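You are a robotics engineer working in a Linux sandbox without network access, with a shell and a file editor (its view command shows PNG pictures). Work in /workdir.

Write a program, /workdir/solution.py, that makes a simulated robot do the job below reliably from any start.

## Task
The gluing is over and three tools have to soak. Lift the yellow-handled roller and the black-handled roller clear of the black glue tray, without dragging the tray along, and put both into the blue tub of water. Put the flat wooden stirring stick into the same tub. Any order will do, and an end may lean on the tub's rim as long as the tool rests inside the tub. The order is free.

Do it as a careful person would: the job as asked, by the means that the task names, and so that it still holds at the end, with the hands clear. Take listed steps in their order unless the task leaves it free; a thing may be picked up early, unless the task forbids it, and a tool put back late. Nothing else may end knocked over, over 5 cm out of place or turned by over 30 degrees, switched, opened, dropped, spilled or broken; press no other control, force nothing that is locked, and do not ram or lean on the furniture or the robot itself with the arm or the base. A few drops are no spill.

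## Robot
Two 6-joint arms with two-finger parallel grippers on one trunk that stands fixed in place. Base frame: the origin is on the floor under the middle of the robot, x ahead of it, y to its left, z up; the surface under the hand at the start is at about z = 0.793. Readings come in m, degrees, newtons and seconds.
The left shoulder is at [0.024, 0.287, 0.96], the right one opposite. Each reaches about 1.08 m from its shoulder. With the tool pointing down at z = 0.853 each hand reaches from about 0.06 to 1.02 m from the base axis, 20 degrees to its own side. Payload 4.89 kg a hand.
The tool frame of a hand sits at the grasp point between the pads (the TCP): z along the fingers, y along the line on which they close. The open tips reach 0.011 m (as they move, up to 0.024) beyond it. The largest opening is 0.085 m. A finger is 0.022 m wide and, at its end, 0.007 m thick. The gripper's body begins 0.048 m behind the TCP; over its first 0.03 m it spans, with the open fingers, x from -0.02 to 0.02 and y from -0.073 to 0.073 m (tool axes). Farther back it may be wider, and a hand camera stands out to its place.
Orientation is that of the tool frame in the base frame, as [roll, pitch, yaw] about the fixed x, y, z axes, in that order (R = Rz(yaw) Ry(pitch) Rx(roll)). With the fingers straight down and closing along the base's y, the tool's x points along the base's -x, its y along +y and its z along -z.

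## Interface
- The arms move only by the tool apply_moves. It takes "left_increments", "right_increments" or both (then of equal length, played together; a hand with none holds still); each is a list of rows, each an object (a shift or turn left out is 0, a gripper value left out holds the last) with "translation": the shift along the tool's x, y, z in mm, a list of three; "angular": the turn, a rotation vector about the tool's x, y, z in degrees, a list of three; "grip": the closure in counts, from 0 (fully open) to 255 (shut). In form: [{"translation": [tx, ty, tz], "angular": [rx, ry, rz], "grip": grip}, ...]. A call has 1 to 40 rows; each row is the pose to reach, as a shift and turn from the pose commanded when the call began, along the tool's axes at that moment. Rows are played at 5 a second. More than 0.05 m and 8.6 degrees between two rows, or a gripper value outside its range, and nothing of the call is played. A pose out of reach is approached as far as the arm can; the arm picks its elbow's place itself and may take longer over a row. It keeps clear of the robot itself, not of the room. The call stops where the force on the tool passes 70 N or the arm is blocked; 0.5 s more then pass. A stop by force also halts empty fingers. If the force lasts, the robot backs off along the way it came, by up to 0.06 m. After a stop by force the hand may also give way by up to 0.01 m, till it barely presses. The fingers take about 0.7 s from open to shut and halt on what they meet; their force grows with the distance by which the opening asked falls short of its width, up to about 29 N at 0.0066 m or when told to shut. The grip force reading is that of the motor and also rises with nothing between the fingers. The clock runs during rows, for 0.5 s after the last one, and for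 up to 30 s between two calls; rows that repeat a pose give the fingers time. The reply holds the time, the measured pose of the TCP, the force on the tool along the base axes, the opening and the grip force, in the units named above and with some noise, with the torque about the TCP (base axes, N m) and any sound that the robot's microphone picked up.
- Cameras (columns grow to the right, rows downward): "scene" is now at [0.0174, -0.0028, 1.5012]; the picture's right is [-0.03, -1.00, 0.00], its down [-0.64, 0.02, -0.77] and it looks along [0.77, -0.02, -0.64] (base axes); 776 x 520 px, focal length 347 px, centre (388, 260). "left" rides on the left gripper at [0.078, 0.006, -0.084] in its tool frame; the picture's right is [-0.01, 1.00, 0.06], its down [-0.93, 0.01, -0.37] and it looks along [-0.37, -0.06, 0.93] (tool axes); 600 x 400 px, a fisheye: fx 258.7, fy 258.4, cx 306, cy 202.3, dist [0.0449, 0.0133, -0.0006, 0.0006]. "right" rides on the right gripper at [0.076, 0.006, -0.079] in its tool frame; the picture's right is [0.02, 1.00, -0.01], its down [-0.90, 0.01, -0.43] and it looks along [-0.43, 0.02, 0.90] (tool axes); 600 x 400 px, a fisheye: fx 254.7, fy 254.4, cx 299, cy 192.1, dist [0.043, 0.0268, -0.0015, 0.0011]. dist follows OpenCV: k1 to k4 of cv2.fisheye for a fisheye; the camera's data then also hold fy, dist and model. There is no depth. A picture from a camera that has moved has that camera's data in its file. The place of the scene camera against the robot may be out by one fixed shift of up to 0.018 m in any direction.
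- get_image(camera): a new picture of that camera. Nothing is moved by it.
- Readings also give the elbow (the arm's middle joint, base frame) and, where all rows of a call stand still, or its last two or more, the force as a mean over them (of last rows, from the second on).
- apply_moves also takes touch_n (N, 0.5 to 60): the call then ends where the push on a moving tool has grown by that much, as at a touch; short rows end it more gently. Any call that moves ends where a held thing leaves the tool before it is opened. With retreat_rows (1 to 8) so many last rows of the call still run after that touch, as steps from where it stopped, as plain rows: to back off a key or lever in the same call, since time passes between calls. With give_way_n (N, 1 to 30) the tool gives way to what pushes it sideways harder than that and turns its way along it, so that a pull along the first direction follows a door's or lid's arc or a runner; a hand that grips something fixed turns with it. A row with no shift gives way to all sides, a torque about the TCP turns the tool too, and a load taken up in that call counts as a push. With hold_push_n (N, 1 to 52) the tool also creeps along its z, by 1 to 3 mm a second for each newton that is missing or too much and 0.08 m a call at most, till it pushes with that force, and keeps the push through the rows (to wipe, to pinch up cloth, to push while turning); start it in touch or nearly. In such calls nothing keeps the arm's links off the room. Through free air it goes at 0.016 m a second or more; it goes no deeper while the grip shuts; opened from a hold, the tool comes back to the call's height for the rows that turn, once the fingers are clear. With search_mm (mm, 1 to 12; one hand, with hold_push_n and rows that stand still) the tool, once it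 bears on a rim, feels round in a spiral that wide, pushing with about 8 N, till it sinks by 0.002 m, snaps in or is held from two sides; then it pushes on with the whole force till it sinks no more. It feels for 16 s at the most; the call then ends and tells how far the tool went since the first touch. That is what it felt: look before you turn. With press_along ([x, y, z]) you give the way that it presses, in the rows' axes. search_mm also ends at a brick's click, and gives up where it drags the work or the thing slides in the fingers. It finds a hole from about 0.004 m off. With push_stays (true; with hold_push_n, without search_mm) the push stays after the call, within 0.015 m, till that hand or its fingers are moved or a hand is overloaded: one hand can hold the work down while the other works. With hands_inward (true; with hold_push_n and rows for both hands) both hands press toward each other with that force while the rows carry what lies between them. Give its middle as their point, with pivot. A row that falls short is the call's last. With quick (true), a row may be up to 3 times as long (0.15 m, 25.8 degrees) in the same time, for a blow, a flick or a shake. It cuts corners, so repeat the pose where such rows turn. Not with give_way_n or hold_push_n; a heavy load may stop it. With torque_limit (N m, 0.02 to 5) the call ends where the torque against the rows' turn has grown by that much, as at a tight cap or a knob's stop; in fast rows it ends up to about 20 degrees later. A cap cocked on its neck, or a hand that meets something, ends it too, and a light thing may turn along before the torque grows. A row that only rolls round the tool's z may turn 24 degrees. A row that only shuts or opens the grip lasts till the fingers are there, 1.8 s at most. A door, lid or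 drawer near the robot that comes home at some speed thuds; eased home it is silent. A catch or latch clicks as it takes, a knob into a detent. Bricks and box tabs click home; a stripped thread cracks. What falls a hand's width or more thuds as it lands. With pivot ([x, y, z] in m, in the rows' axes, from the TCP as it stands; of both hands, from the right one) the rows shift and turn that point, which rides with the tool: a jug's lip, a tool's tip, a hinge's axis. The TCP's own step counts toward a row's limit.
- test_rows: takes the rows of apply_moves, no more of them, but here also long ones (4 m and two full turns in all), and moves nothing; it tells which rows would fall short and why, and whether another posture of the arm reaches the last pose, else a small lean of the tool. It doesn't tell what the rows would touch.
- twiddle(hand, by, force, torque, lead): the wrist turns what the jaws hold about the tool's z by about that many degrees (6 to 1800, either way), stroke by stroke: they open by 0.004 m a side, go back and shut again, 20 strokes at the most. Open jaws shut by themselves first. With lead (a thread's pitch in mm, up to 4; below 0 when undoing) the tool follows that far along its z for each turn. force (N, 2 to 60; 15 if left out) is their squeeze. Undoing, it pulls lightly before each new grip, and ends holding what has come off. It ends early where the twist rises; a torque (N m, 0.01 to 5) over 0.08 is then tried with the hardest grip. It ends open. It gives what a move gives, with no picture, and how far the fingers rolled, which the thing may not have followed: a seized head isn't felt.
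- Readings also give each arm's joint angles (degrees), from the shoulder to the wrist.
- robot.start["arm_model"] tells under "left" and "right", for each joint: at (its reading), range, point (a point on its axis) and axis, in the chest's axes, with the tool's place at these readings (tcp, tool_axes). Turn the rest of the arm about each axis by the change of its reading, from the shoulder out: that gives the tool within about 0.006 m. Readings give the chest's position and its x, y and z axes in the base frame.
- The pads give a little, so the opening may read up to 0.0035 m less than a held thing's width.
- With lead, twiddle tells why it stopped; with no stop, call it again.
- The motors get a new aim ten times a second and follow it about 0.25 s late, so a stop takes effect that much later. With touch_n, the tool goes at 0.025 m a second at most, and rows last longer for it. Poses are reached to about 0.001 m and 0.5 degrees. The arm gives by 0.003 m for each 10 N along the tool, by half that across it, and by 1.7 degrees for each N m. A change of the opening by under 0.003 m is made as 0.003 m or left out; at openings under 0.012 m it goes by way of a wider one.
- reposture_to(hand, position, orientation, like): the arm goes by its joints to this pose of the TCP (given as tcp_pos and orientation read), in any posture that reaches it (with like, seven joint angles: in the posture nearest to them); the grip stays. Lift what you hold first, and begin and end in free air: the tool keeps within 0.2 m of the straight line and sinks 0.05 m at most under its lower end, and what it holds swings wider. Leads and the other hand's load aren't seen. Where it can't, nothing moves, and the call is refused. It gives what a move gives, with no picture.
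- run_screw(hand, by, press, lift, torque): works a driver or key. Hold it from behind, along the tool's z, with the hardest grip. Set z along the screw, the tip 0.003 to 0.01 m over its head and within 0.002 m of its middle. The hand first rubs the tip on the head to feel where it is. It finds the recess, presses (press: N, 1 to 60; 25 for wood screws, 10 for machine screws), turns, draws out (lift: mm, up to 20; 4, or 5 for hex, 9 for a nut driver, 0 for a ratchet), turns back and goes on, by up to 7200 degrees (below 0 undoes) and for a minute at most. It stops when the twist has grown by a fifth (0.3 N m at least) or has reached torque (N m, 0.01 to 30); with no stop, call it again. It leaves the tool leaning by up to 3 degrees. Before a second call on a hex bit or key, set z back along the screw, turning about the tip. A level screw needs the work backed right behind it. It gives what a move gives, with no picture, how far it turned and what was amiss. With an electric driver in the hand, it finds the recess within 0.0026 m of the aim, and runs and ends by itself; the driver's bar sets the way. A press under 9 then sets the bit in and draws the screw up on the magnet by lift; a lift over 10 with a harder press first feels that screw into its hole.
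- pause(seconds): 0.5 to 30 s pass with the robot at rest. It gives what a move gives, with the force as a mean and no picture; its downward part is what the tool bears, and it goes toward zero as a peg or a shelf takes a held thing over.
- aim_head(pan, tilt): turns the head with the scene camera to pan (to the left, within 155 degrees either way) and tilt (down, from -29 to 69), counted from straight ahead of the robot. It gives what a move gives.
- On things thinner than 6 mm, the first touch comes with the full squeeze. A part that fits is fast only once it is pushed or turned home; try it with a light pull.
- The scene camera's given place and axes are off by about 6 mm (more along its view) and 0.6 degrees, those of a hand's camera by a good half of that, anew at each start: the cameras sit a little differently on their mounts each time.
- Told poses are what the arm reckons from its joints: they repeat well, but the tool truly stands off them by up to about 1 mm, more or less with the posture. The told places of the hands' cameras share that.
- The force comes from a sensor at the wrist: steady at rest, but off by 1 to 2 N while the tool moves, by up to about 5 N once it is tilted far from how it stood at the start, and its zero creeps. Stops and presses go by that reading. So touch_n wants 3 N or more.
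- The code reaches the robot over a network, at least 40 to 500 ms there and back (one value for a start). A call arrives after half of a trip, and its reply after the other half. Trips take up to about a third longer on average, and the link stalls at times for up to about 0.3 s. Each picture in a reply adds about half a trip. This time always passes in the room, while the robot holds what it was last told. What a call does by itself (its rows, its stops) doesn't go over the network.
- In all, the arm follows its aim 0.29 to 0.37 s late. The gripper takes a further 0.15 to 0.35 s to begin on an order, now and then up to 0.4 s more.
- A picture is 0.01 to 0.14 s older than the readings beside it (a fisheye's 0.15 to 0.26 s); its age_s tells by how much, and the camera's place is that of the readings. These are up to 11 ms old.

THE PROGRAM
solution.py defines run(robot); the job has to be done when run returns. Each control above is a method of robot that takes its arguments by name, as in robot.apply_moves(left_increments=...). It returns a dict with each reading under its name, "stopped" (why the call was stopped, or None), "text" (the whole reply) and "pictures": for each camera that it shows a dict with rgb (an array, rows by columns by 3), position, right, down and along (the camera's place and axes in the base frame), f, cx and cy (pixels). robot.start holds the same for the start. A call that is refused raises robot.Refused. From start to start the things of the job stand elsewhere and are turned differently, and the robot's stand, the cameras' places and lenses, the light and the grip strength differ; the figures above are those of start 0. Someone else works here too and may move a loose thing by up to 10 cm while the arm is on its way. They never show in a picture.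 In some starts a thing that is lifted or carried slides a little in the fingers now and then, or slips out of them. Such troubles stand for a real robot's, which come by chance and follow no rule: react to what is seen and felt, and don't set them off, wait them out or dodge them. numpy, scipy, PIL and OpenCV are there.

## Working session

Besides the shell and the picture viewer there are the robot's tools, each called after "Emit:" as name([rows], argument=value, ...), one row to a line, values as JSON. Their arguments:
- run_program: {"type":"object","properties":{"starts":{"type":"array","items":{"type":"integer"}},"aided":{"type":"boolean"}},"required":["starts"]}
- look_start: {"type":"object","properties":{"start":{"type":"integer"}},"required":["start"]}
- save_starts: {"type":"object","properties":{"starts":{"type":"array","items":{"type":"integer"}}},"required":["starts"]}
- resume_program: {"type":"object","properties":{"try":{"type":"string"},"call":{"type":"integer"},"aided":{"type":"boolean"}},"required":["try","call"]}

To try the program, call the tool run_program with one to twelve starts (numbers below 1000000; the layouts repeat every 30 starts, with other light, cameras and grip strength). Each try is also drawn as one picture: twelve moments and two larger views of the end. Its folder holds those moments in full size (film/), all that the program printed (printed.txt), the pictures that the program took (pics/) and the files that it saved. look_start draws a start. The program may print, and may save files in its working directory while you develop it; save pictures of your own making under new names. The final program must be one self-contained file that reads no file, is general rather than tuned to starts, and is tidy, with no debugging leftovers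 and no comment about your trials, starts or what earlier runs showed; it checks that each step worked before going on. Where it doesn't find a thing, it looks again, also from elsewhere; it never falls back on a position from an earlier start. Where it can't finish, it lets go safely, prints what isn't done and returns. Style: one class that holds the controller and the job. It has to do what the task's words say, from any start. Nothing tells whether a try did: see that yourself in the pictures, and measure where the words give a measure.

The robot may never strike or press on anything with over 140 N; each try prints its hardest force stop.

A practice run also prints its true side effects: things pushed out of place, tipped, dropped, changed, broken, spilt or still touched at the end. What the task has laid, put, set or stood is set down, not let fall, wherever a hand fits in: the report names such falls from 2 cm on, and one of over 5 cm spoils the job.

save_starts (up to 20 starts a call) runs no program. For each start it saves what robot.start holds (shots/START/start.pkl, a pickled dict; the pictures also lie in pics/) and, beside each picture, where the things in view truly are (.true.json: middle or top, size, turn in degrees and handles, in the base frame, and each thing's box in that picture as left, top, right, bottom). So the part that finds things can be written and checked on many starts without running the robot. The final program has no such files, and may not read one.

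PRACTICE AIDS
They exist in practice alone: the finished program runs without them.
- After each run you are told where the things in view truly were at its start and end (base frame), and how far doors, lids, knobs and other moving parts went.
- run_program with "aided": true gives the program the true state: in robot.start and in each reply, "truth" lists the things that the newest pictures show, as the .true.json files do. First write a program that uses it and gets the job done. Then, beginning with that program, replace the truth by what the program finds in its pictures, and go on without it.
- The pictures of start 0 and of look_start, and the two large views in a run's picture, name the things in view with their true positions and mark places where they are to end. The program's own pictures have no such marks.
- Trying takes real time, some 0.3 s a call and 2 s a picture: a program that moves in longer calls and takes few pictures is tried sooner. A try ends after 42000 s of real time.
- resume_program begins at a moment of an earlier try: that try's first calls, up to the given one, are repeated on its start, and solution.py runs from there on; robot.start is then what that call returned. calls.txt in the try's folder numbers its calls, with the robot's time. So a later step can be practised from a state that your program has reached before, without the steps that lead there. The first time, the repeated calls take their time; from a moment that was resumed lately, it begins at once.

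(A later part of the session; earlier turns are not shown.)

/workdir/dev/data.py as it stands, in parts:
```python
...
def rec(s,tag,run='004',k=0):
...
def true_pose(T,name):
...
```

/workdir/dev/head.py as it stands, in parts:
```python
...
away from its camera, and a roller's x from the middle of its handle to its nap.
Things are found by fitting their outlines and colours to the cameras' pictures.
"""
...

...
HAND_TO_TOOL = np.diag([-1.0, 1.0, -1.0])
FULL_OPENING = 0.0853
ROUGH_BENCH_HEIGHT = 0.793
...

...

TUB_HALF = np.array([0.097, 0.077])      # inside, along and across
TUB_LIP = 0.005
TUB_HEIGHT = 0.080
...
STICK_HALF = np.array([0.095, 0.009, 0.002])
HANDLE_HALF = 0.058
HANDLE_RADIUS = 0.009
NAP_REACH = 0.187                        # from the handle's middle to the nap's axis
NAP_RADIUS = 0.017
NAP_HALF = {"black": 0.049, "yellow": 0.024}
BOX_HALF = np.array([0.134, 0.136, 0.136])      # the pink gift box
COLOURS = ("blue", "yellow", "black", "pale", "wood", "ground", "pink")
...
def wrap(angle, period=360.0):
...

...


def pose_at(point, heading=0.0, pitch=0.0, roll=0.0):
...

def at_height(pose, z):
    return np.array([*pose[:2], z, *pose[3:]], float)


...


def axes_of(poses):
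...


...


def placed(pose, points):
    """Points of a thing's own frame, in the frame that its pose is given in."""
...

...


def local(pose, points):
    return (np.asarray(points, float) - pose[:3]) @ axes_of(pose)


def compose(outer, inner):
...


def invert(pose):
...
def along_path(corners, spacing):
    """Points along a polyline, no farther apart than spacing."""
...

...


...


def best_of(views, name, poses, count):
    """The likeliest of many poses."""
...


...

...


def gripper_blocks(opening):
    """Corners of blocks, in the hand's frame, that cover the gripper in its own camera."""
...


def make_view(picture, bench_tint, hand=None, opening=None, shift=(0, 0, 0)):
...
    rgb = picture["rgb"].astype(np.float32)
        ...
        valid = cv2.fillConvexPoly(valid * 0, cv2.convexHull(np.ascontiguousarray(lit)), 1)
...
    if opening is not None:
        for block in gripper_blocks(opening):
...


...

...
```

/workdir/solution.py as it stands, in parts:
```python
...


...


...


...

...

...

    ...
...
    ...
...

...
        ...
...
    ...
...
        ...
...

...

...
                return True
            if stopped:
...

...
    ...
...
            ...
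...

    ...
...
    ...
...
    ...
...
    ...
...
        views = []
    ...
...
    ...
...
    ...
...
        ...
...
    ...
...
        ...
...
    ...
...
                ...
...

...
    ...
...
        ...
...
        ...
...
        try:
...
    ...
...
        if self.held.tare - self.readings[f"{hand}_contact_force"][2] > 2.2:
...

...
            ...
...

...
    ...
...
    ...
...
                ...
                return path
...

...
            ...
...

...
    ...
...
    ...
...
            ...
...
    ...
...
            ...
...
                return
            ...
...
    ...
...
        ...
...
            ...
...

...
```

```bash
cd /workdir/dev; head -c 200 ../runs/008_start0/printed.txt; echo
python3 - <<'E'
from data import *
for s in (0,1,2,4,5,6,7,8,9,10):
    T=rec(s,'blapre').truth; o=T['glue tray']; tr=pose_at(o['centre'],o['yaw']+90)
    print(s,[(round((-.16-local(tr,true_pose(T,n)[:3])[0])*1000),round(local(tr,true_pose(T,n)[:3])[1]*1000)) for n in NAP_HALF],end='; ')
E
python3 - <<'E'
s=open('head.py').read()
s=s.replace('''def at_height(pose, z):
    return np.array([*pose[:2], z, *pose[3:]], float)


def axes_of(poses):
    return Rotation.from_euler("ZYX", np.asarray(poses)[..., 3:], degrees=True).as_matrix()


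def pose_from(point, axes):
    return pose_at(point, *Rotation.from_matrix(axes).as_euler("ZYX", degrees=True))
''','''def at_height(pose, z):
    return np.array([*pose[:2], z, *pose[3:]], float)


def raised(poses, height):
    return poses + pose_at((0, 0, height))


def axes_of(poses):
    angles = poses[..., 3:]
    return Rotation.from_euler("ZYX", angles.reshape(-1, 3), degrees=True).as_matrix().reshape(*angles.shape, 3)


def pose_from(points, axes):
    return np.concatenate([points, Rotation.from_matrix(axes).as_euler("ZYX", degrees=True)], -1)
''')
s=s.replace('''def local(pose, points):''','''def placed_at_each(poses, points):
    return points @ np.swapaxes(axes_of(poses), -1, -2) + poses[..., None, :3]


def local(pose, points):''')
s=s.replace('''    return pose_from(placed(outer, inner[:3]), axes_of(outer) @ axes_of(inner))''','''    return pose_from(axes_of(outer) @ inner[:3] + outer[..., :3], axes_of(outer) @ axes_of(inner))''')
s=s.replace('''def ahead(heading):
    return np.array([np.cos(np.radians(heading)), np.sin(np.radians(heading)), 0.0])
''','''def ahead(headings):
    angles = np.radians(headings)
    return np.stack([np.cos(angles), np.sin(angles), 0 * angles], -1)
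''')
s=s.replace('UP = np.array([0.0, 0.0, 1.0])\n','SIDE = {"left": 1, "right": -1}\n')
s=s.replace('''ROUGH_BENCH_HEIGHT = 0.793
''','''ROUGH_BENCH_HEIGHT = 0.793
TRAVEL_HEIGHT = 0.33                     # over the bench: the fingers clear the gift box
ROCKING_ANGLE = 22
ATTEMPTS = 4                             # for each tool in each of two rounds

TOOLS = ("stick", "black", "yellow")
LABELS = {"tub": "the tub", "stick": "the stirring stick",
          "black": "the black-handled roller", "yellow": "the yellow-handled roller"}
''')
s=s.replace('''TUB_HEIGHT = 0.080
''','''TUB_HEIGHT = 0.080
WATER_LEVEL = -0.046                     # from the rim
''')
s=s.replace('''def from_hand(view):
    """The same view with the hand's frame as its world."""
    return SimpleNamespace(**{**vars(view), "eye": local(view.hand, view.eye),
                              "axes": axes_of(view.hand).T @ view.axes})''','''def seen_from(view, pose):
    """The same view with the frame of that pose as its world."""
    return SimpleNamespace(**{**vars(view), "eye": local(pose, view.eye), "axes": axes_of(pose).T @ view.axes})''')
s=s.replace('''def make_view(picture, bench_tint, hand=None, opening=None, shift=(0, 0, 0)):
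    """A picture prepared for fitting.  With a hand's pose, its camera is shifted and its gripper masked."""''','''def make_view(picture, bench_tint, hand=None, opening=None, shift=(0, 0, 0)):
    """A picture prepared for fitting: its camera's place corrected by shift, and its own gripper masked."""''')
s=s.replace('''    if hand is not None:
        view.eye += axes_of(hand) @ shift
''','''    view.eye += shift if hand is None else axes_of(hand) @ shift
''')
s=s.replace('''def best_of(views''','''def best_fit(views, name, guesses, spread):
    return max((fit(views, name, guess, spread) for guess in guesses), key=lambda sighting: sighting.merit)


def convincing(sighting, edge=0.65, colour=0.75):
    return sighting.edge > edge and sighting.colour > colour and sighting.seen > 0.25


def best_of(views''')
s=s.replace('''def gripper_blocks(''','''def search(view, name, centre, half, bench):
    """The best sighting of a thing that lies on the bench, in the tray or across the tub."""
    heights, spread = {"tub": ([TUB_HEIGHT], (0.006, 0.006, 0.006, 2, 0, 0)),
                       "stick": ([0.002, 0.082], (0.004, 0.004, 0.006, 2, 3, 0))}.get(
                           name, ([0.014, 0.053, 0.090], (0.004, 0.004, 0.008, 2, 5, 4)))
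    guesses = [guess for height in heights for guess in scan(view, name, centre, half, bench + height, 3)]
    return best_fit([view], name, guesses, spread)


def gripper_blocks(''')
open('head.py','w').write(s)
E
echo 'def from_hand(v): return seen_from(v,v.hand)' >> data.py
cat > job.py <<'E'


# ---------------------------------------------------------------- planning
# Bodies are chains of balls; a ball is x, y, z and radius.

def tool_balls(name):
    if name == "stick":
        return along_path([(-0.089, 0, 0, 0.009), (0.089, 0, 0, 0.009)], 0.015)
    return np.vstack([along_path(part, 0.012) for part in roller_parts(name)])


def hand_balls(opening):
    fingers = [[(0, side * (opening / 2 + 0.002), -0.012, 0.012), (0, side * (opening / 2 + 0.016), 0.026, 0.018),
                (0, side * (opening / 10 + 0.043), 0.066, 0.021)] for side in (1, -1)]
    wrist = [(0, 0, 0.09, 0.040), (0, 0, 0.15, 0.052), (0, 0, 0.30, 0.050)]
    camera = [(-0.078, 0, 0.105, 0.034), (-0.05, 0, 0.13, 0.034)]
    return np.vstack([along_path(part, 0.022) for part in (*fingers, wrist, camera)])


def balls_at(pose, balls):
    return np.column_stack([placed(pose, balls[:, :3]), balls[:, 3]])


def block_distance(points, half):
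    """Signed distance from a block or a rectangle about the origin."""
    excess = abs(points) - half
    return np.linalg.norm(np.maximum(excess, 0), axis=-1) + np.minimum(excess.max(-1), 0)


def lack(values, wanted):
    return np.maximum(wanted - values, 0)


def leaning_poses(spacing, turn, least_span):
    """Poses in the tub's frame of a roller with its nap afloat and its handle on the rim, and the span between."""
    steps = [np.linspace(-half, half, int(2 * half / spacing) + 1) for half in TUB_HALF - NAP_RADIUS]
    grid = np.array(list(product(*steps, range(-180, 180, turn))))
    way = ahead(grid[:, 2])[:, :2]
    span = ((TUB_HALF + np.sign(way) * grid[:, :2]) / (abs(way) + 1e-9)).min(1)
    nap_height = WATER_LEVEL + 0.004
    pitch = np.degrees(np.arctan2(HANDLE_RADIUS - nap_height, span))
    naps = np.column_stack([grid[:, :2], nap_height + 0 * span, grid[:, 2], pitch, 0 * span])
    return compose(naps[span > least_span], pose_at((-NAP_REACH, 0, 0))), span[span > least_span]


def resting_poses(name, roll, leave_room):
    """Poses in the tub's frame at which a tool may be let go, and what each of them costs."""
    if name == "stick":
        return np.array([pose_at((0, 0, WATER_LEVEL - 0.007), heading) for heading in (35, -35, 145, -145)]), 0.0
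    poses, span = leaning_poses(0.004, 5, 0.145)
    poses[:, 5] = roll
    _, wire, nap = roller_parts(name)
    corners = np.array(wire[2:] + nap)
    walls = -block_distance(placed_at_each(poses, corners[:, :3])[..., :2], TUB_HALF) - corners[:, 3]
    cost = lack(span, 0.18)
    if leave_room:      # lengthwise and to one side, so that the other roller fits in head to tail
        sideways = (poses[:, :3] * axes_of(poses)[:, :, 1]).sum(1)
        cost += 0.004 * abs(wrap(poses[:, 3], 180)) - 0.7 * sideways
    fits = walls.min(1) > 0
    return poses[fits], cost[fits]


def rests_inside(name, pose):
    """Whether a tool at this pose in the tub's frame has its weight in the tub and reaches down into it."""
    low, middle = placed(pose, [(0, 0, 0)] * 2 if name == "stick" else [(NAP_REACH, 0, 0), (HANDLE_HALF, 0, 0)])
    return low[2] < -0.015 and max(block_distance(point[:2], TUB_HALF) for point in (low, middle)) < 0


def grasp_pose(thing, offset, near_heading):
    """The hand astride a thing, offset along it and heading whichever way is nearer."""
    heading = near_heading + wrap(thing[3] - near_heading, 180)
    pitch = np.clip(thing[4] * np.cos(np.radians(heading - thing[3])), -25, 25)
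    return raised(pose_at(placed(thing, (offset, 0, 0)), heading, pitch), 0.004)


def steps_between(start, end, step, turn):
    change = end - start
    count = max(1, np.linalg.norm(change[:3]) / step, abs(change[3:]).sum() / turn)
    return list(np.linspace(start, end, int(np.ceil(count)) + 1)[1:])


def nearer_hand(point):
    return "left" if point[1] > 0.03 else "right"


# ---------------------------------------------------------------- the job

class Setback(Exception):
    """A step did not work."""


class SoakingJob:
    """Drives the robot, and keeps track of where things are."""

    def __init__(self, robot):
        self.robot = robot
        self.readings = robot.start
        self.camera_shift = {camera: np.zeros(3) for camera in ("scene", *SIDE)}
        self.bench_tint = {}
        self.bench = ROUGH_BENCH_HEIGHT
        self.clutter = None         # points of the bench's plane that are not bare bench
        self.box = None
        self.last_seen = {}         # poses of the tub and the tools
        self.soaking = {}           # poses of the tools in the tub, in its frame
        self.held = None            # name, pose in the hand, and the hand's pose where it was taken
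        self.missed_grips = dict.fromkeys(TOOLS, 0)

    # ---- moving

    def pose(self, hand):
        """The hand's pose, its heading counting whole turns of the wrist."""
        axes = Rotation.from_euler("xyz", self.readings[f"{hand}_orientation"], degrees=True).as_matrix()
        pose = pose_from(self.readings[f"{hand}_tcp_pos"], axes @ HAND_TO_TOOL)
        joints = self.readings[f"{hand}_joint angles"]
        wrist = SIDE[hand] * (joints[-1] - joints[0])
        pose[3] = wrist + wrap(pose[3] - wrist)
        return pose

    def opening(self, hand):
        return self.readings[f"{hand}_grip_width"]

    def rows(self, hand, poses):
        start = self.pose(hand)
        tool = axes_of(start) @ HAND_TO_TOOL
        return {f"{hand}_increments": [
            {"translation": (1000 * (pose[:3] - start[:3]) @ tool).tolist(),
             "angular": Rotation.from_matrix(tool.T @ axes_of(pose) @ HAND_TO_TOOL).as_rotvec(degrees=True).tolist()}
            for pose in poses]}

    def reaches(self, hand, *waypoints):
        """Whether the arm can follow the waypoints and has some turn of the wrist to spare at their end."""
        spare = pose_at((0, 0, 0), 5)
        path = [self.pose(hand), *waypoints, waypoints[-1] + spare, waypoints[-1] - spare]
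        poses = [pose for a, b in zip(path, path[1:]) for pose in steps_between(a, b, 0.3, 60)]
        return f"{hand} hand would fall short" not in self.robot.test_rows(**self.rows(hand, poses))

    def move(self, hand, *waypoints, step=None, touch=None):
        """Go through the waypoints in straight lines.  Tells whether a touch ended the move."""
        top_step, turn = (0.025, 6) if self.held else (0.045, 8)
        path = [self.pose(hand), *waypoints]
        poses = [pose for a, b in zip(path, path[1:]) for pose in steps_between(a, b, step or top_step, turn) + [b]]
        poses.append(poses[-1])
        for part in np.array_split(poses, (len(poses) + 39) // 40):
            self.readings = self.robot.apply_moves(**self.rows(hand, part), **({"touch_n": touch} if touch else {}))
            stopped = self.readings["stopped"]
            if self.held:
                self.check_grip(hand)
            if stopped and touch and "as much as was asked" in stopped:
                return True
            if stopped:
                raise Setback(stopped)
            if np.linalg.norm((self.pose(hand) - part[-1])[:3]) > 0.015:
                raise Setback(f"the {hand} hand did not get where it was sent")
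        return False

    def grip(self, hand, opening):
        counts = int(round(255 * (1 - opening / FULL_OPENING)))
        self.readings = self.robot.apply_moves(**{f"{hand}_increments": [{"grip": counts}] * 2})

    def check_grip(self, hand):
        name = self.held.name
        self.last_seen[name] = compose(self.pose(hand), self.held.pose)
        if self.opening(hand) < 0.0015:
            self.held = None
            raise Setback(f"{LABELS[name]} is not in the fingers")
        if not 0.012 < self.opening(hand) < 0.027:
            raise Setback(f"{LABELS[name]} sits wrongly in the fingers")

    def go_over_top(self, hand, goal):
        start = self.pose(hand)
        if abs((goal - start) / [0.01, 0.01, 0.02, 3, 3, 3]).max() > 1:
            self.move(hand, *(at_height(pose, self.bench + TRAVEL_HEIGHT) for pose in (start, goal)), goal)

    def park(self, hand):
        self.go_over_top(hand, pose_at((0.48, SIDE[hand] * 0.62, self.bench + TRAVEL_HEIGHT)))

    def travel(self, hand, goal):
        """Bring an empty hand to a goal by way of the free air, with the other arm out of its way."""
        self.park("left" if hand == "right" else "right")
        self.go_over_top(hand, goal)

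    # ---- keeping clear

    def gaps(self, poses, opening):
        """For each pose: how near the hand and its load come to the tub, the rollers in it or the gift box."""
        balls = hand_balls(opening)
        if self.held:
            balls = np.vstack([balls, balls_at(self.held.pose, tool_balls(self.held.name))])
        points = placed_at_each(poses, balls[:, :3])
        in_tub = local(self.last_seen["tub"], points)
        beside = abs(block_distance(in_tub[..., :2], TUB_HALF + TUB_LIP / 2)) - TUB_LIP / 2
        gaps = np.hypot(np.maximum(beside, 0), np.maximum(in_tub[..., 2], 0))
        for name in NAP_HALF.keys() & self.soaking.keys():
            roller = balls_at(self.soaking[name], tool_balls(name))
            distance, nearest = cKDTree(roller[:, :3]).query(in_tub)
            gaps = np.minimum(gaps, distance - roller[nearest, 3])
        if self.box is not None:
            gaps = np.minimum(gaps, block_distance(local(self.box, points), BOX_HALF) - 0.012)
        return (gaps - balls[:, 3]).min(-1)

    def room(self, points):
        """How far the bare bench extends round each point."""
        return self.clutter.query(points[..., :2])[0]

    def carrying_path(self, hand, end, *onward):
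        """A clear way for the loaded hand to the end pose and on from it, or None if there is none in reach."""
        start = self.pose(hand)
        short_turn = wrap(end[3] - start[3])
        for turn in (short_turn, short_turn - np.copysign(360, short_turn)):
            heading = start[3] + turn
            last = [pose_at(pose[:3], heading + wrap(pose[3] - heading), *pose[4:]) for pose in (end, *onward)]
            first = pose_at((*start[:2], end[2]), start[3], *end[4:])
            paths = np.array([
                [first, *(pose_at((x, y + aside, end[2]), start[3] + share * turn, *end[4:]) for share in shares),
                 last[0]]
                for x, y in (start[:2], (start[:2] + end[:2]) / 2, end[:2], self.last_seen["tub"][:2])
                for aside in (0, 0.08, -0.08, 0.18, -0.18) for shares in ((0.5, 0.5), (0, 1))])
            gaps = self.gaps(np.linspace(paths[:, :-1], paths[:, 1:], 20, axis=2), self.opening(hand))
            length = np.linalg.norm(np.diff(paths[..., :3], axis=1), axis=2).sum(1)
            best = np.argmin(length.round(3) + 20 * lack(gaps, 0.02).max((1, 2)) + 60 * lack(gaps, 0.02).mean((1, 2)))
            if gaps[best].min() > min(0.003, gaps[best, 0, 0] - 0.003) and self.reaches(hand, *paths[best, :-1], *last):
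                return [*paths[best, :-1], *last]
        return None

    # ---- looking

    def picture(self, camera):
        return self.robot.get_image(camera=camera)["pictures"][camera]

    def look(self, camera):
        own_hand = (self.pose(camera), self.opening(camera)) if camera in SIDE else ()
        view = make_view(self.picture(camera), self.bench_tint.get(camera), *own_hand, shift=self.camera_shift[camera])
        self.bench_tint[camera] = view.bench_tint
        return view

    def calibrate(self, hand):
        """Find where the hand's camera really sits from how it sees the fingers against the bench."""
        views = []
        for y in (0.24, 0.34):
            self.go_over_top(hand, pose_at((0.46, SIDE[hand] * y, self.bench + TRAVEL_HEIGHT), pitch=22))
            view = make_view(self.picture(hand), self.bench_tint.get(hand))
            self.bench_tint[hand] = view.bench_tint
            views.append(seen_from(view, self.pose(hand)))
        fingers = fit(views, "fingers", np.zeros(6), (0.005, 0.005, 0.005, 0, 0, 0))
        if convincing(fingers, edge=0.45, colour=0.3):
            self.camera_shift[hand] = -fingers.pose[:3]
        self.park(hand)

    def survey(self):
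        """Calibrate the cameras, and find the tub, the obstacles and roughly where the tools are."""
        self.readings = self.robot.aim_head(pan=0, tilt=46)
        for hand in SIDE:
            self.calibrate(hand)
        overview = self.look("scene")
        middle, half = (0.65, 0.0), (0.30, 0.62)
        self.last_seen["tub"] = search(overview, "tub", middle, half, self.bench).pose
        self.inspect_tub("right")
        tub = self.last_seen["tub"]
        self.bench = tub[2] - TUB_HEIGHT
        from_head = search(self.look("scene"), "tub", tub[:2], (0.04, 0.04), self.bench)
        if convincing(from_head):
            self.camera_shift["scene"] = (tub - from_head.pose)[:3]
            overview.eye += self.camera_shift["scene"]

        stands = np.array([pose_at((x, y, self.bench + BOX_HALF[2]), heading) for x, y, heading in
                           product(np.arange(0.6, 1.15, 0.015), np.arange(-0.7, 0.5, 0.015), range(-30, 31, 6))])
        box = best_fit([overview], "box", best_of([overview], "box", stands, 3), (0.01, 0.01, 0, 3, 0, 0))
        self.box = box.pose if convincing(box, edge=0.4, colour=0.4) else None
        plane = level_grid(middle, (0.5, 0.9), self.bench, 0.006)
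        bare = cv2.medianBlur(sample(overview.colours[COLOURS.index("wood")], project(overview, plane)), 3) > 0.5
        self.clutter = cKDTree(plane[~bare][:, :2])
        for name in TOOLS:
            self.last_seen[name] = search(overview, name, middle, half, self.bench).pose

    def find(self, name):
        """Look for a thing from above where it was last seen, then from all over the bench."""
        hint = np.clip(self.last_seen[name][:2] + (0.04, 0), (0.45, -0.6), (0.85, 0.6))
        spots = sorted(product((0.55, 0.8), (-0.48, -0.16, 0.16, 0.48)), key=lambda spot: np.linalg.norm(spot - hint))
        for spot, heading in [(hint, 0), *((spot, 0) for spot in spots), (hint, 70), (hint, -70)]:
            hand = nearer_hand(spot)
            self.travel(hand, pose_at((*spot, self.bench + TRAVEL_HEIGHT), heading))
            sighting = search(self.look(hand), name, spot, (0.24, 0.26), self.bench)
            if convincing(sighting, edge=0.78 if name == "stick" else 0.65) and sighting.seen > 0.6:
                self.last_seen[name] = sighting.pose
                return True
        return False

    def inspect_tub(self, hand, newcomer=None):
        """Look into the tub, from more sides if a tool seems to be missing, and note what rests in it."""
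        expected = {*self.soaking, newcomer} - {None}
        found = None
        for heading in (0, 75, -75):
            spot = self.last_seen["tub"][:3] + 0.04 * ahead(heading)
            lookout = at_height(pose_at(spot, heading), self.bench + 0.23)
            if self.gaps(lookout, FULL_OPENING) < 0.015:
                lookout = at_height(lookout, self.bench + TRAVEL_HEIGHT)
            self.travel(hand, lookout)
            view = self.look(hand)
            tub = search(view, "tub", self.last_seen["tub"][:2], (0.13, 0.13), self.bench)
            if convincing(tub, edge=0.6, colour=0.6) and tub.seen > 0.55:
                self.last_seen["tub"] = tub.pose
                found = {**self.contents(view), **(found or {})}
                if expected <= found.keys():
                    break
            elif not self.find("tub"):
                break
        if found is None:
            raise Setback("the tub is not to be seen")
        self.soaking = found

    def contents(self, view):
        """The tools that this view shows resting in the tub."""
        tub = self.last_seen["tub"]
        leaning, _ = leaning_poses(0.0075, 4, 0.1)
        leaning = np.column_stack([placed(tub, leaning[:, :3]), leaning[:, 3:] + tub[3:]])
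        found = {}
        for name in TOOLS:
            if name == "stick":
                guesses = scan(view, name, tub[:2], (0.08, 0.08), tub[2] + WATER_LEVEL, 4)
                sighting = best_fit([view], name, guesses, (0.004, 0.004, 0.004, 2, 4, 0))
                there = convincing(sighting, edge=0.55, colour=0.58)
            else:
                sighting = best_fit([view], name, best_of([view], name, leaning, 4), (0.005, 0.005, 0.004, 3, 3, 14))
                there = convincing(sighting, edge=0.62, colour=0.8) and sighting.seen > 0.6
            pose = compose(invert(tub), sighting.pose)
            if there and rests_inside(name, pose):
                found[name] = pose
        return found

    def refit(self, views, name, spread):
        """Make sure that a tool still lies where it was last seen, and refine its pose."""
        sighting = fit(views, name, self.last_seen[name], spread)
        if not convincing(sighting, edge=0.75 if name == "stick" else 0.6):
            raise Setback(f"{LABELS[name]} is not where it was seen")
        self.last_seen[name] = sighting.pose

    def watch_load(self, hand):
        """See how the load sits in the fingers, and whether the tub has been moved."""
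        views = [self.look(hand), self.look("scene")]
        in_hand = [seen_from(view, self.pose(hand)) for view in views]
        name = self.held.name
        guesses = [self.held.pose + pose_at((0, 0, 0), pitch=sag) for sag in (0, 10, -8)]
        load = best_fit(in_hand, name, guesses, (0.004, 0.0007, 0.004, 0.7, 5, 0 if name == "stick" else 2))
        if not convincing(judge(in_hand, name, load.pose), edge=0.25, colour=0.45):
            raise Setback(f"{LABELS[name]} is not to be seen in the fingers")
        self.held.pose = load.pose

        known = self.last_seen["tub"]
        guesses = [known, *scan(views[1], "tub", known[:2], (0.14, 0.14), known[2], 1)]
        tub = best_fit(views, "tub", guesses, (0.004, 0.004, 0, 2, 0, 0))
        if not convincing(tub, edge=0.3, colour=0.4):
            raise Setback("the tub is not to be seen")
        if np.linalg.norm((tub.pose - known)[:2]) > 0.005 or abs(wrap(tub.pose[3] - known[3], 180)) > 3:
            self.last_seen["tub"] = pose_at(tub.pose[:3], known[3] + wrap(tub.pose[3] - known[3], 180))

    # ---- picking up

    def choose_grasp(self, hand, name, opening):
        """Where along a tool and at which heading to take it.  After a missed grip another place is preferred."""
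        thing = self.last_seen[name]
        reach, places = (0.08, (0, 0, 0.05, -0.05)) if name == "stick" else (0.04, (-0.025, -0.025, 0.03, -0.04))
        place = places[self.missed_grips[name] % len(places)]
        options = np.array(list(product(np.arange(-reach, reach + 0.001, 0.005),
                                        wrap(thing[3], 180) + np.array([0, 180, -180]))))
        grasps = np.array([grasp_pose(thing, *option) for option in options])
        grasps[:, 2] = np.maximum(grasps[:, 2], self.bench + tip_reach(opening))
        gaps = np.minimum(self.gaps(np.linspace(grasps, raised(grasps, 0.1), 4), opening).min(0),
                          self.gaps(raised(grasps, 0.13), FULL_OPENING))
        cost = abs(options[:, 0] - place) + 0.0003 * abs(options[:, 1]) + 15 * lack(gaps, 0.005)
        if name == "stick":
            cost += 1.5 * lack(self.room(grasps), 0.07)
        for heading in dict.fromkeys(options[np.argsort(cost), 1]):
            best = np.argmin(np.where(options[:, 1] == heading, cost, np.inf))
            if self.reaches(hand, at_height(grasps[best], self.bench + TRAVEL_HEIGHT), grasps[best]):
                return options[best]
        raise Setback(f"{LABELS[name]} is out of reach")

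    def approach(self, hand, name):
        """Bring the fingers just over a tool, measuring it on the way.  Returns the pose for the grip."""
        opening = 0.030 if name == "stick" else 0.042
        choice = self.choose_grasp(hand, name, opening)
        above = raised(grasp_pose(self.last_seen[name], *choice), 0.14)
        sides = np.array([above + pose_at(side * 0.07 * ahead(above[3] + 90) + (0, 0, 0.04)) for side in (1, -1)])
        self.travel(hand, sides[np.argmax(self.gaps(sides, FULL_OPENING))])
        views = [self.look(hand)]
        self.move(hand, above)
        views.append(self.look(hand))
        self.refit(views, name, (0.006, 0.006, 0.008, 2, 4, 0 if name == "stick" else 4))
        if self.lies_flat(name):
            self.last_seen[name] = at_height(self.last_seen[name], self.bench + STICK_HALF[2]) * [1, 1, 1, 1, 0, 0]
        self.grip(hand, opening)
        self.move(hand, raised(grasp_pose(self.last_seen[name], *choice), 0.045))
        self.refit([self.look(hand)], name, (0.003, 0.003, 0, 1.5, 0, 0))
        return grasp_pose(self.last_seen[name], *choice)

    def lies_flat(self, name):
        return name == "stick" and self.last_seen[name][2] < self.bench + 0.011

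    def take(self, hand, name):
        """Feel down beside a tool and shut the fingers on it."""
        grasp = self.approach(hand, name)
        flat, thing = self.lies_flat(name), self.last_seen[name]
        reach = tip_reach(self.opening(hand))
        grasp[2] = max(grasp[2], self.bench + reach + (-0.008 if flat else 0.003))
        self.move(hand, at_height(grasp, thing[2] + reach + (0.009 if flat else 0.016)))
        touched = self.move(hand, grasp, step=0.002, touch=4)
        tips = self.pose(hand)[2] - reach
        if tips > thing[2] + (0.004 if flat else -0.005):
            self.missed_grips[name] += 1
            raise Setback(f"the fingers did not get down beside {LABELS[name]}")
        if touched and flat:
            self.bench = tips
            thing = at_height(thing, tips + STICK_HALF[2])
        elif touched:       # the tips must not rub on the tray as they shut
            self.move(hand, raised(self.pose(hand), 0.003))
        self.grip(hand, 0)
        self.held = SimpleNamespace(name=name, pose=compose(invert(self.pose(hand)), thing), taken_at=self.pose(hand))
        try:
            self.check_grip(hand)
        except Setback:
            self.missed_grips[name] += 1
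            raise

    def take_roller(self, hand, name):
        """Grip the handle and ease the roller up, weighing it to be sure that the tray stays behind."""
        self.take(hand, name)
        self.move(hand, raised(self.held.taken_at, 0.025), step=0.004)
        if self.unloaded - self.readings[f"{hand}_contact_force"][2] > 2.2:
            self.missed_grips[name] += 1
            raise Setback(f"something comes up with {LABELS[name]}")

    def take_stick(self, hand):
        """Pinch the stick, bring it to where there is room, and get a firm hold on its middle."""
        for _ in range(3):
            self.take(hand, "stick")
            if not self.lies_flat("stick"):
                return
            self.shift_to_free_bench(hand)
            if abs(self.held.pose[0]) < 0.012:
                self.seat_stick(hand)
                return
            self.put_back(hand)
        raise Setback("the middle of the stirring stick is out of the fingers' reach")

    def shift_to_free_bench(self, hand):
        """Skim the stick over the bench to the nearest place with room for tilting the hand."""
        here = self.pose(hand)
        steps = np.linspace(-0.18, 0.18, 13)
        changes = np.array([pose_at((x, y, 0), turn) for x, y, turn in product(steps, steps, range(-90, 91, 15))
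                            if turn == 0 or abs(here[3] + turn) < 115])
        ways = np.linspace(here, here + changes, 8)
        tilted = np.array([ways[-1] + pose_at((0, 0, 0), pitch=sign * (ROCKING_ANGLE + 3)) for sign in (1, -1)])
        room = self.room(placed_at_each(ways, placed(self.held.pose, tool_balls("stick")[::3, :3]))).min(-1)
        cost = (np.linalg.norm(changes[:, :2], axis=1) + 0.0006 * abs(changes[:, 3])
                + 20 * lack(self.gaps(tilted, self.opening(hand)).min(0), 0.025)
                + 60 * lack(self.gaps(ways, self.opening(hand)), 0.008).mean(0)
                + 10 * lack(room[-1], 0.035) + 10 * lack(room, 0.02).mean(0))
        change = changes[np.argmin(cost)]
        if change.any():
            self.move(hand, raised(here, 0.004), raised(here + change, 0.004), step=0.015)
            self.held.taken_at = here + change

    def seat_stick(self, hand):
        """Rock the hand so that the bench levers the stick, end after end, up from the tips onto the pads."""
        reach = tip_reach(self.opening(hand))
        tips = placed(self.pose(hand), (0, 0, -reach))
        heading = self.pose(hand)[3]
        swings = [0, *[ROCKING_ANGLE, -ROCKING_ANGLE] * 7, 9]
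        pitches = along_path(np.array(swings)[:, None], 5.6)[:, 0]
        poses = []
        for pitch in pitches:
            height = self.bench + 0.002 + 0.011 * abs(np.sin(np.radians(pitch)))
            pivot = pose_at((*tips[:2], height), heading, pitch)
            poses.append(pose_at(placed(pivot, (0, 0, reach)), heading, pitch))
        self.play(hand, poses)
        self.move(hand, pose_at((*tips[:2], self.bench + reach + 0.012), heading))
        self.held.pose[2] = -reach / 2

    # ---- laying down

    def carrying_height(self):
        tops = [(balls_at(self.soaking[name], tool_balls(name))[:, 2:].sum(1)).max() for name in self.soaking]
        return self.last_seen["tub"][2] + max([0, *tops]) + (0.032 if self.held.name == "stick" else 0.062)

    def plan_delivery(self, hand):
        """Waypoints to a hover over the best place in the tub, followed by the pose for letting go."""
        name, tub = self.held.name, self.last_seen["tub"]
        rests, cost = resting_poses(name, self.held.pose[5], leave_room=not NAP_HALF.keys() & self.soaking.keys())
        rests = np.column_stack([placed(tub, rests[:, :3]), rests[:, 3:] + tub[3:]])
        levels = rests * [1, 1, 0, 1, 0, 1] + pose_at((0, 0, self.carrying_height()))
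        levels[:, :3] -= ahead(rests[:, 3]) * NAP_REACH * (1 - np.cos(np.radians(rests[:, 4:5])))
        hovers, goals = (compose(poses, invert(self.held.pose)) for poses in (levels, rests))
        goals[:, 3] = hovers[:, 3] + wrap(goals[:, 3] - hovers[:, 3])
        gaps = self.gaps(np.linspace(hovers, raised(goals, 0.014), 7), self.opening(hand)).min(0)
        change = hovers - self.pose(hand)
        cost += 10 * lack(gaps, 0.008) + 0.05 * np.linalg.norm(change[:, :2], axis=1) + 1e-4 * abs(wrap(change[:, 3]))
        order = [index for index in np.argsort(cost) if gaps[index] > -0.012]
        for heading in dict.fromkeys(rests[order, 3]):
            best = next(index for index in order if rests[index, 3] == heading)
            path = self.carrying_path(hand, hovers[best], goals[best])
            if path:
                return path
        raise Setback(f"there is no clear way into the tub for {LABELS[name]}")

    def deliver(self, hand):
        """Carry the load over the tub, look again, lower it in by feel and let go."""
        for _ in range(6):
            self.watch_load(hand)
            *way, hover, goal = self.plan_delivery(hand)
            change = hover - self.pose(hand)
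            if np.linalg.norm(change[:2]) > 0.03 or abs(change[3]) > 12:
                self.move(hand, *way, hover)
                continue
            self.move(hand, hover)
            if not self.move(hand, raised(goal, 0.014), touch=6):
                depth = 0 if self.held.name == "stick" else 0.008
                self.move(hand, raised(goal, -depth), step=0.002, touch=3)
            if self.pose(hand)[2] < goal[2] + 0.024:
                self.release(hand)
                return
            self.move(hand, hover)
        raise Setback(f"{LABELS[self.held.name]} does not go down into the tub")

    def put_back(self, hand):
        """Set the load down where it was taken."""
        spot, here = self.held.taken_at, self.pose(hand)
        if here[2] > spot[2] + 0.03:
            above = at_height(spot, max(self.carrying_height(), spot[2] + 0.03))
            self.move(hand, *(self.carrying_path(hand, above, raised(spot, 0.03)) or [here]))
        self.move(hand, at_height(self.pose(hand), spot[2]), step=0.003, touch=4)
        self.release(hand)

    def release(self, hand):
        """Open just enough, draw the fingers straight up into the free air and open them wide."""
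        if self.held:
            self.grip(hand, 0.034 if self.held.name == "stick" else 0.048)
            self.held = None
        here = self.pose(hand)
        if here[2] < self.bench + 0.2:
            self.move(hand, raised(here, 0.04), step=0.01)
        self.move(hand, at_height(here, self.bench + TRAVEL_HEIGHT))
        self.grip(hand, FULL_OPENING)

    def recover(self, hand):
        """Leave the hand empty and clear after a setback."""
        for _ in range(2):
            try:
                self.put_back(hand) if self.held else self.release(hand)
                return
            except Setback as setback:
                print(f"While letting go: {setback}.")
        self.release(hand)

    # ---- the whole

    def soak(self, name):
        """Try a few times to get one tool into the tub."""
        for _ in range(ATTEMPTS):
            if name in self.soaking:
                return
            if not self.find(name):
                print(f"Could not find {LABELS[name]}.")
                return
            hand, delivered = nearer_hand(self.last_seen[name]), None
            try:
                self.take_stick(hand) if name == "stick" else self.take_roller(hand, name)
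                self.deliver(hand)
                delivered = name
            except Setback as setback:
                print(f"Setback: {setback}.")
                self.recover(hand)
            self.inspect_tub(hand, delivered)

    def run(self):
        try:
            self.survey()
            for name in TOOLS * 2:
                self.soak(name)
        except (Setback, self.robot.Refused) as reason:
            print(f"Giving up: {reason}.")
        for hand in sorted(SIDE, key=self.opening):
            try:
                if self.held:
                    self.recover(hand)
                self.park(hand)
            except (Setback, self.robot.Refused) as reason:
                print(f"The {hand} hand could not withdraw: {reason}.")
        missing = [LABELS[name] for name in TOOLS if name not in self.soaking]
        print(f"Not done, not seen in the tub: {', '.join(missing)}." if missing else "All three tools are in the tub.")


def run(robot):
    SoakingJob(robot).run()
E
python3 - <<'E'
s=open('job.py').read()
old=s[s.index('    def move(self'):s.index('    def grip(self')]
new='''    def move(self, hand, *waypoints, step=None, touch=None):
        """Go through the waypoints in straight lines, halting at each.  Tells whether a touch ended the move."""
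        top_step, turn = (0.025, 6) if self.held else (0.045, 8)
        path = [self.pose(hand), *waypoints]
        poses = [pose for a, b in zip(path, path[1:]) if not np.allclose(a, b)
                 for pose in (*steps_between(a, b, step or top_step, turn), b)]
        return self.play(hand, [*poses, path[-1]], touch)

    def play(self, hand, poses, touch=None):
        """Send one row for each pose, and check that the hand and its load got there."""
        for part in np.array_split(poses, (len(poses) + 39) // 40):
            self.readings = self.robot.apply_moves(**self.rows(hand, part), **({"touch_n": touch} if touch else {}))
            stopped = self.readings["stopped"]
            if self.held:
                self.check_grip(hand)
            if stopped and "as much as was asked" in stopped:
                return True
            if stopped:
                raise Setback(stopped)
            if np.linalg.norm((self.pose(hand) - part[-1])[:3]) > 0.015:
                raise Setback(f"the {hand} hand did not get where it was sent")
        return False

'''
s=s.replace(old,new)
s=s.replace('''        touched = self.move(hand, grasp, step=0.002, touch=4)
''','''        tare = self.readings[f"{hand}_contact_force"][2]
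        touched = self.move(hand, grasp, step=0.002, touch=4)
''')
s=s.replace('''        self.held = SimpleNamespace(name=name, pose=compose(invert(self.pose(hand)), thing), taken_at=self.pose(hand))
''','''        here = self.pose(hand)
        self.held = SimpleNamespace(name=name, pose=compose(invert(here), thing), taken_at=here, tare=tare)
''').replace('self.unloaded -','self.held.tare -')
open('job.py','w').write(s)
E
cat > debug.py <<'E'


# ================= development only
import pickle, time, traceback
np.set_printoptions(precision=1, suppress=True, linewidth=200)
_T = {}; _N = [0]; _J = []
def _log(*a):
    with open('log.txt', 'a') as f: print(*a, file=f)
def _mm(p): return np.array(p) * [1e3, 1e3, 1e3, 1, 1, 1]
def _true(name):
    o = _T.get({'tub': 'rinsing tub', 'stick': 'stirring stick', 'box': 'plain gift box'}.get(name, name + ' glue roller'))
    if o is None: return None
    if name == 'tub': return pose_at(np.array(o['centre']) + [0, 0, .04], o['yaw'])
    if name == 'stick': return pose_at(o['centre'], o['yaw'], o['tilt'])
    if name == 'box': return pose_at(o['centre'], o['yaw'] + 90)
    p = pose_at(o['centre'], wrap(o['yaw'] + 90), o['tilt'])
    return pose_at(placed(p, [-.0667, .0108, 0]), *p[3:])
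class _Robot:
    def __init__(s, r): s.r = r; s.start = r.start; s.Refused = r.Refused; s.note(r.start)
    def note(s, rep):
        for o in rep.get('truth') or []: _T[o['name']] = o
    def __getattr__(s, n):
        def call(**kw):
            rep = getattr(s.r, n)(**kw); s.note(rep); _N[0] += 1; j = _J[0]
            h = 'left' if 'left_increments' in kw else 'right'
            if n == 'apply_moves':
                j.readings = rep; x = ''
                if j.held and _true(j.held.name) is not None: x = 'true-in-hand %s' % _mm(compose(invert(j.pose(h)), _true(j.held.name)))[[0, 2, 4]]
                st = rep['stopped']; st = 'TOUCH' if st and 'as much as' in st else st or ''
                _log(_N[0], 't%.0f' % rep['time_s'], h[0], len(kw[h + '_increments']), _mm(j.pose(h)), 'F', rep[h + '_contact_force'], 'w%.1f' % (rep[h + '_grip_width'] * 1e3), st, x, *[v for k, v in rep.items() if 'sound' in k or 'heard' in k])
            if n == 'test_rows' and h + ' hand would fall short' in rep: _log(_N[0], 'test', rep['text'][:110])
            if n == 'get_image':
                c = kw['camera']
                pickle.dump(dict(pic=rep['pictures'][c], truth=dict(_T), cam=c, hand=j.pose(c) if c in SIDE else None, opening=j.opening(c) if c in SIDE else None, shift=j.camera_shift[c], tint=j.bench_tint.get(c), last_seen=dict(j.last_seen), bench=j.bench), open('v_%03d_%s.pkl' % (_N[0], c), 'wb'))
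                _log(_N[0], 'picture', c)
            return rep
        return call
_judge, _convincing = judge, convincing
def judge(views, name, pose):
    s = _judge(views, name, pose); s.name = name; return s
def convincing(s, *a, **k):
    ok = _convincing(s, *a, **k); who = traceback.extract_stack()[-2].name; t = _true(s.name) if s.name != 'fingers' else None; e = ''
    if t is not None and s.pose[2] > .5:
        d = s.pose - t; d[3] = wrap(d[3], 360 if s.name in NAP_HALF else 180); e = 'err %s' % _mm(d)[:5]
    _log('   SEE', who, s.name, 'ok' if ok else 'NO', _mm(s.pose), 'e%.2f c%.2f s%.2f' % (s.edge, s.colour, s.seen), e)
    return ok
_print = print
def print(*a, **k):
    _print(*a, **k)
    if 'file' not in k: _log('PRINT', *a)
def run(robot):
    job = SoakingJob(_Robot(robot)); _J.append(job); t = time.process_time()
    if '_scenario' in globals(): _scenario(job)
    try: job.run()
    except Exception: _log(traceback.format_exc()); raise
    _log('END cpu %.0f' % (time.process_time() - t), {k: _mm(v).round().tolist() for k, v in job.soaking.items()}, 'bench', job.bench)
E
cat > mk.sh <<'E'
cd /workdir/dev; cat head.py job.py "$@" > ../solution.py; python3 -m py_compile ../solution.py && wc -l ../solution.py
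E
sh mk.sh debug.py
```

```text
{'stopped': None, 'text': 'every row is in reach', 'every row is in reach': '', 'truth': [{'name': 'yellow glue roller', 'centre': [0.868, 0.177, 0.845], 'size': [0.062, 0.247, 0.018], 'yaw': -88.0, '
0 [(5, 42), (5, -52)]; 1 [(4, 41), (4, -54)]; 2 [(5, 42), (5, -52)]; 4 [(5, 41), (4, -54)]; 5 [(-14, 50), (-133, -90)]; 6 [(4, 42), (5, -53)]; 7 [(5, 42), (0, -31)]; 8 [(5, 42), (5, -52)]; 9 [(5, 42), (5, -51)]; 10 [(4, 41), (4, -52)]; 1146 ../solution.py
```

Emit:
run_program(starts=[1], aided=true)

```text
start 1: the program ran to its end; ended at 257 s after 128 calls; force stops 0; side effects: none; picture: runs/009_start1/film.png
truly, at the start (base frame, m): yellow glue roller middle [0.819, 0.263, 0.855], turned -84.0 degrees; rinsing tub middle [0.557, 0.142, 0.843], turned 86.0 degrees; black glue roller middle [0.81, 0.357, 0.855], turned -85.0 degrees; stirring stick middle [0.632, -0.327, 0.805], turned 117.0 degrees
truly, at the end (base frame, m): yellow glue roller middle [0.507, 0.196, 0.879], turned -148.0 degrees; rinsing tub middle [0.557, 0.142, 0.843], turned 86.0 degrees; black glue roller middle [0.549, 0.179, 0.873], turned 176.0 degrees; stirring stick middle [0.553, 0.163, 0.835], turned 131.0 degrees; paper scrap middle [0.474, 0.663, 0.806], its own corners [[0.485, 0.674, 0.806], [0.46, 0.669, 0.806], [0.463, 0.652, 0.806], [0.488, 0.658, 0.806]], 100% lying open; spray bottle trigger middle [0.854, -0.686, 1.028], turned to -0.0 degrees (shut 0.0, open 20.0); cardboard glue board middle [0.731, 0.675, 0.807], turned -91.0 degrees; order card middle [0.737, -0.562, 0.803], turned -88.0 degrees; order card middle [0.735, -0.697, 0.803], turned -95.0 degrees; rubber stamp middle [0.749, -0.442,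 0.842], turned -91.0 degrees
truly, parts that move: tool drawer slides from 0 (shut) to 300 (open) mm: 0 at the start, 0 to 0 on the way, 0 at the end; spray bottle trigger turns from 0 (shut) to 20 (open) degrees: -0 at the start, -0 to -0 on the way, -0 at the end; stationery drawer slides from 0 (shut) to 300 (open) mm: 0 at the start, 0 to 0 on the way, 0 at the end; roller nap turns from 0 (shut) to 360 (open) degrees: -1.5 at the start, -1.5 to -1.5 on the way, -1.5 at the end; roller nap turns from 0 (shut) to 360 (open) degrees: -1.6 at the start, -1.6 to -1.6 on the way, -1.6 at the end; ribbon drawer slides from 0 (shut) to 300 (open) mm: 0 at the start, 0 to 0 on the way, 0 at the end; top drawer unit drawer slides from 0 (shut) to 455 (open) mm: 0 at the start, 0 to 0 on the way, 0 at the end; roller nap turns from 0 (shut) to 360 (open) degrees: -1.5 at the start, -11.7 to -1.5 on the way, -1.5 at the end
Setback: the stirring stick is not where it was seen.
All three tools are in the tub.
```

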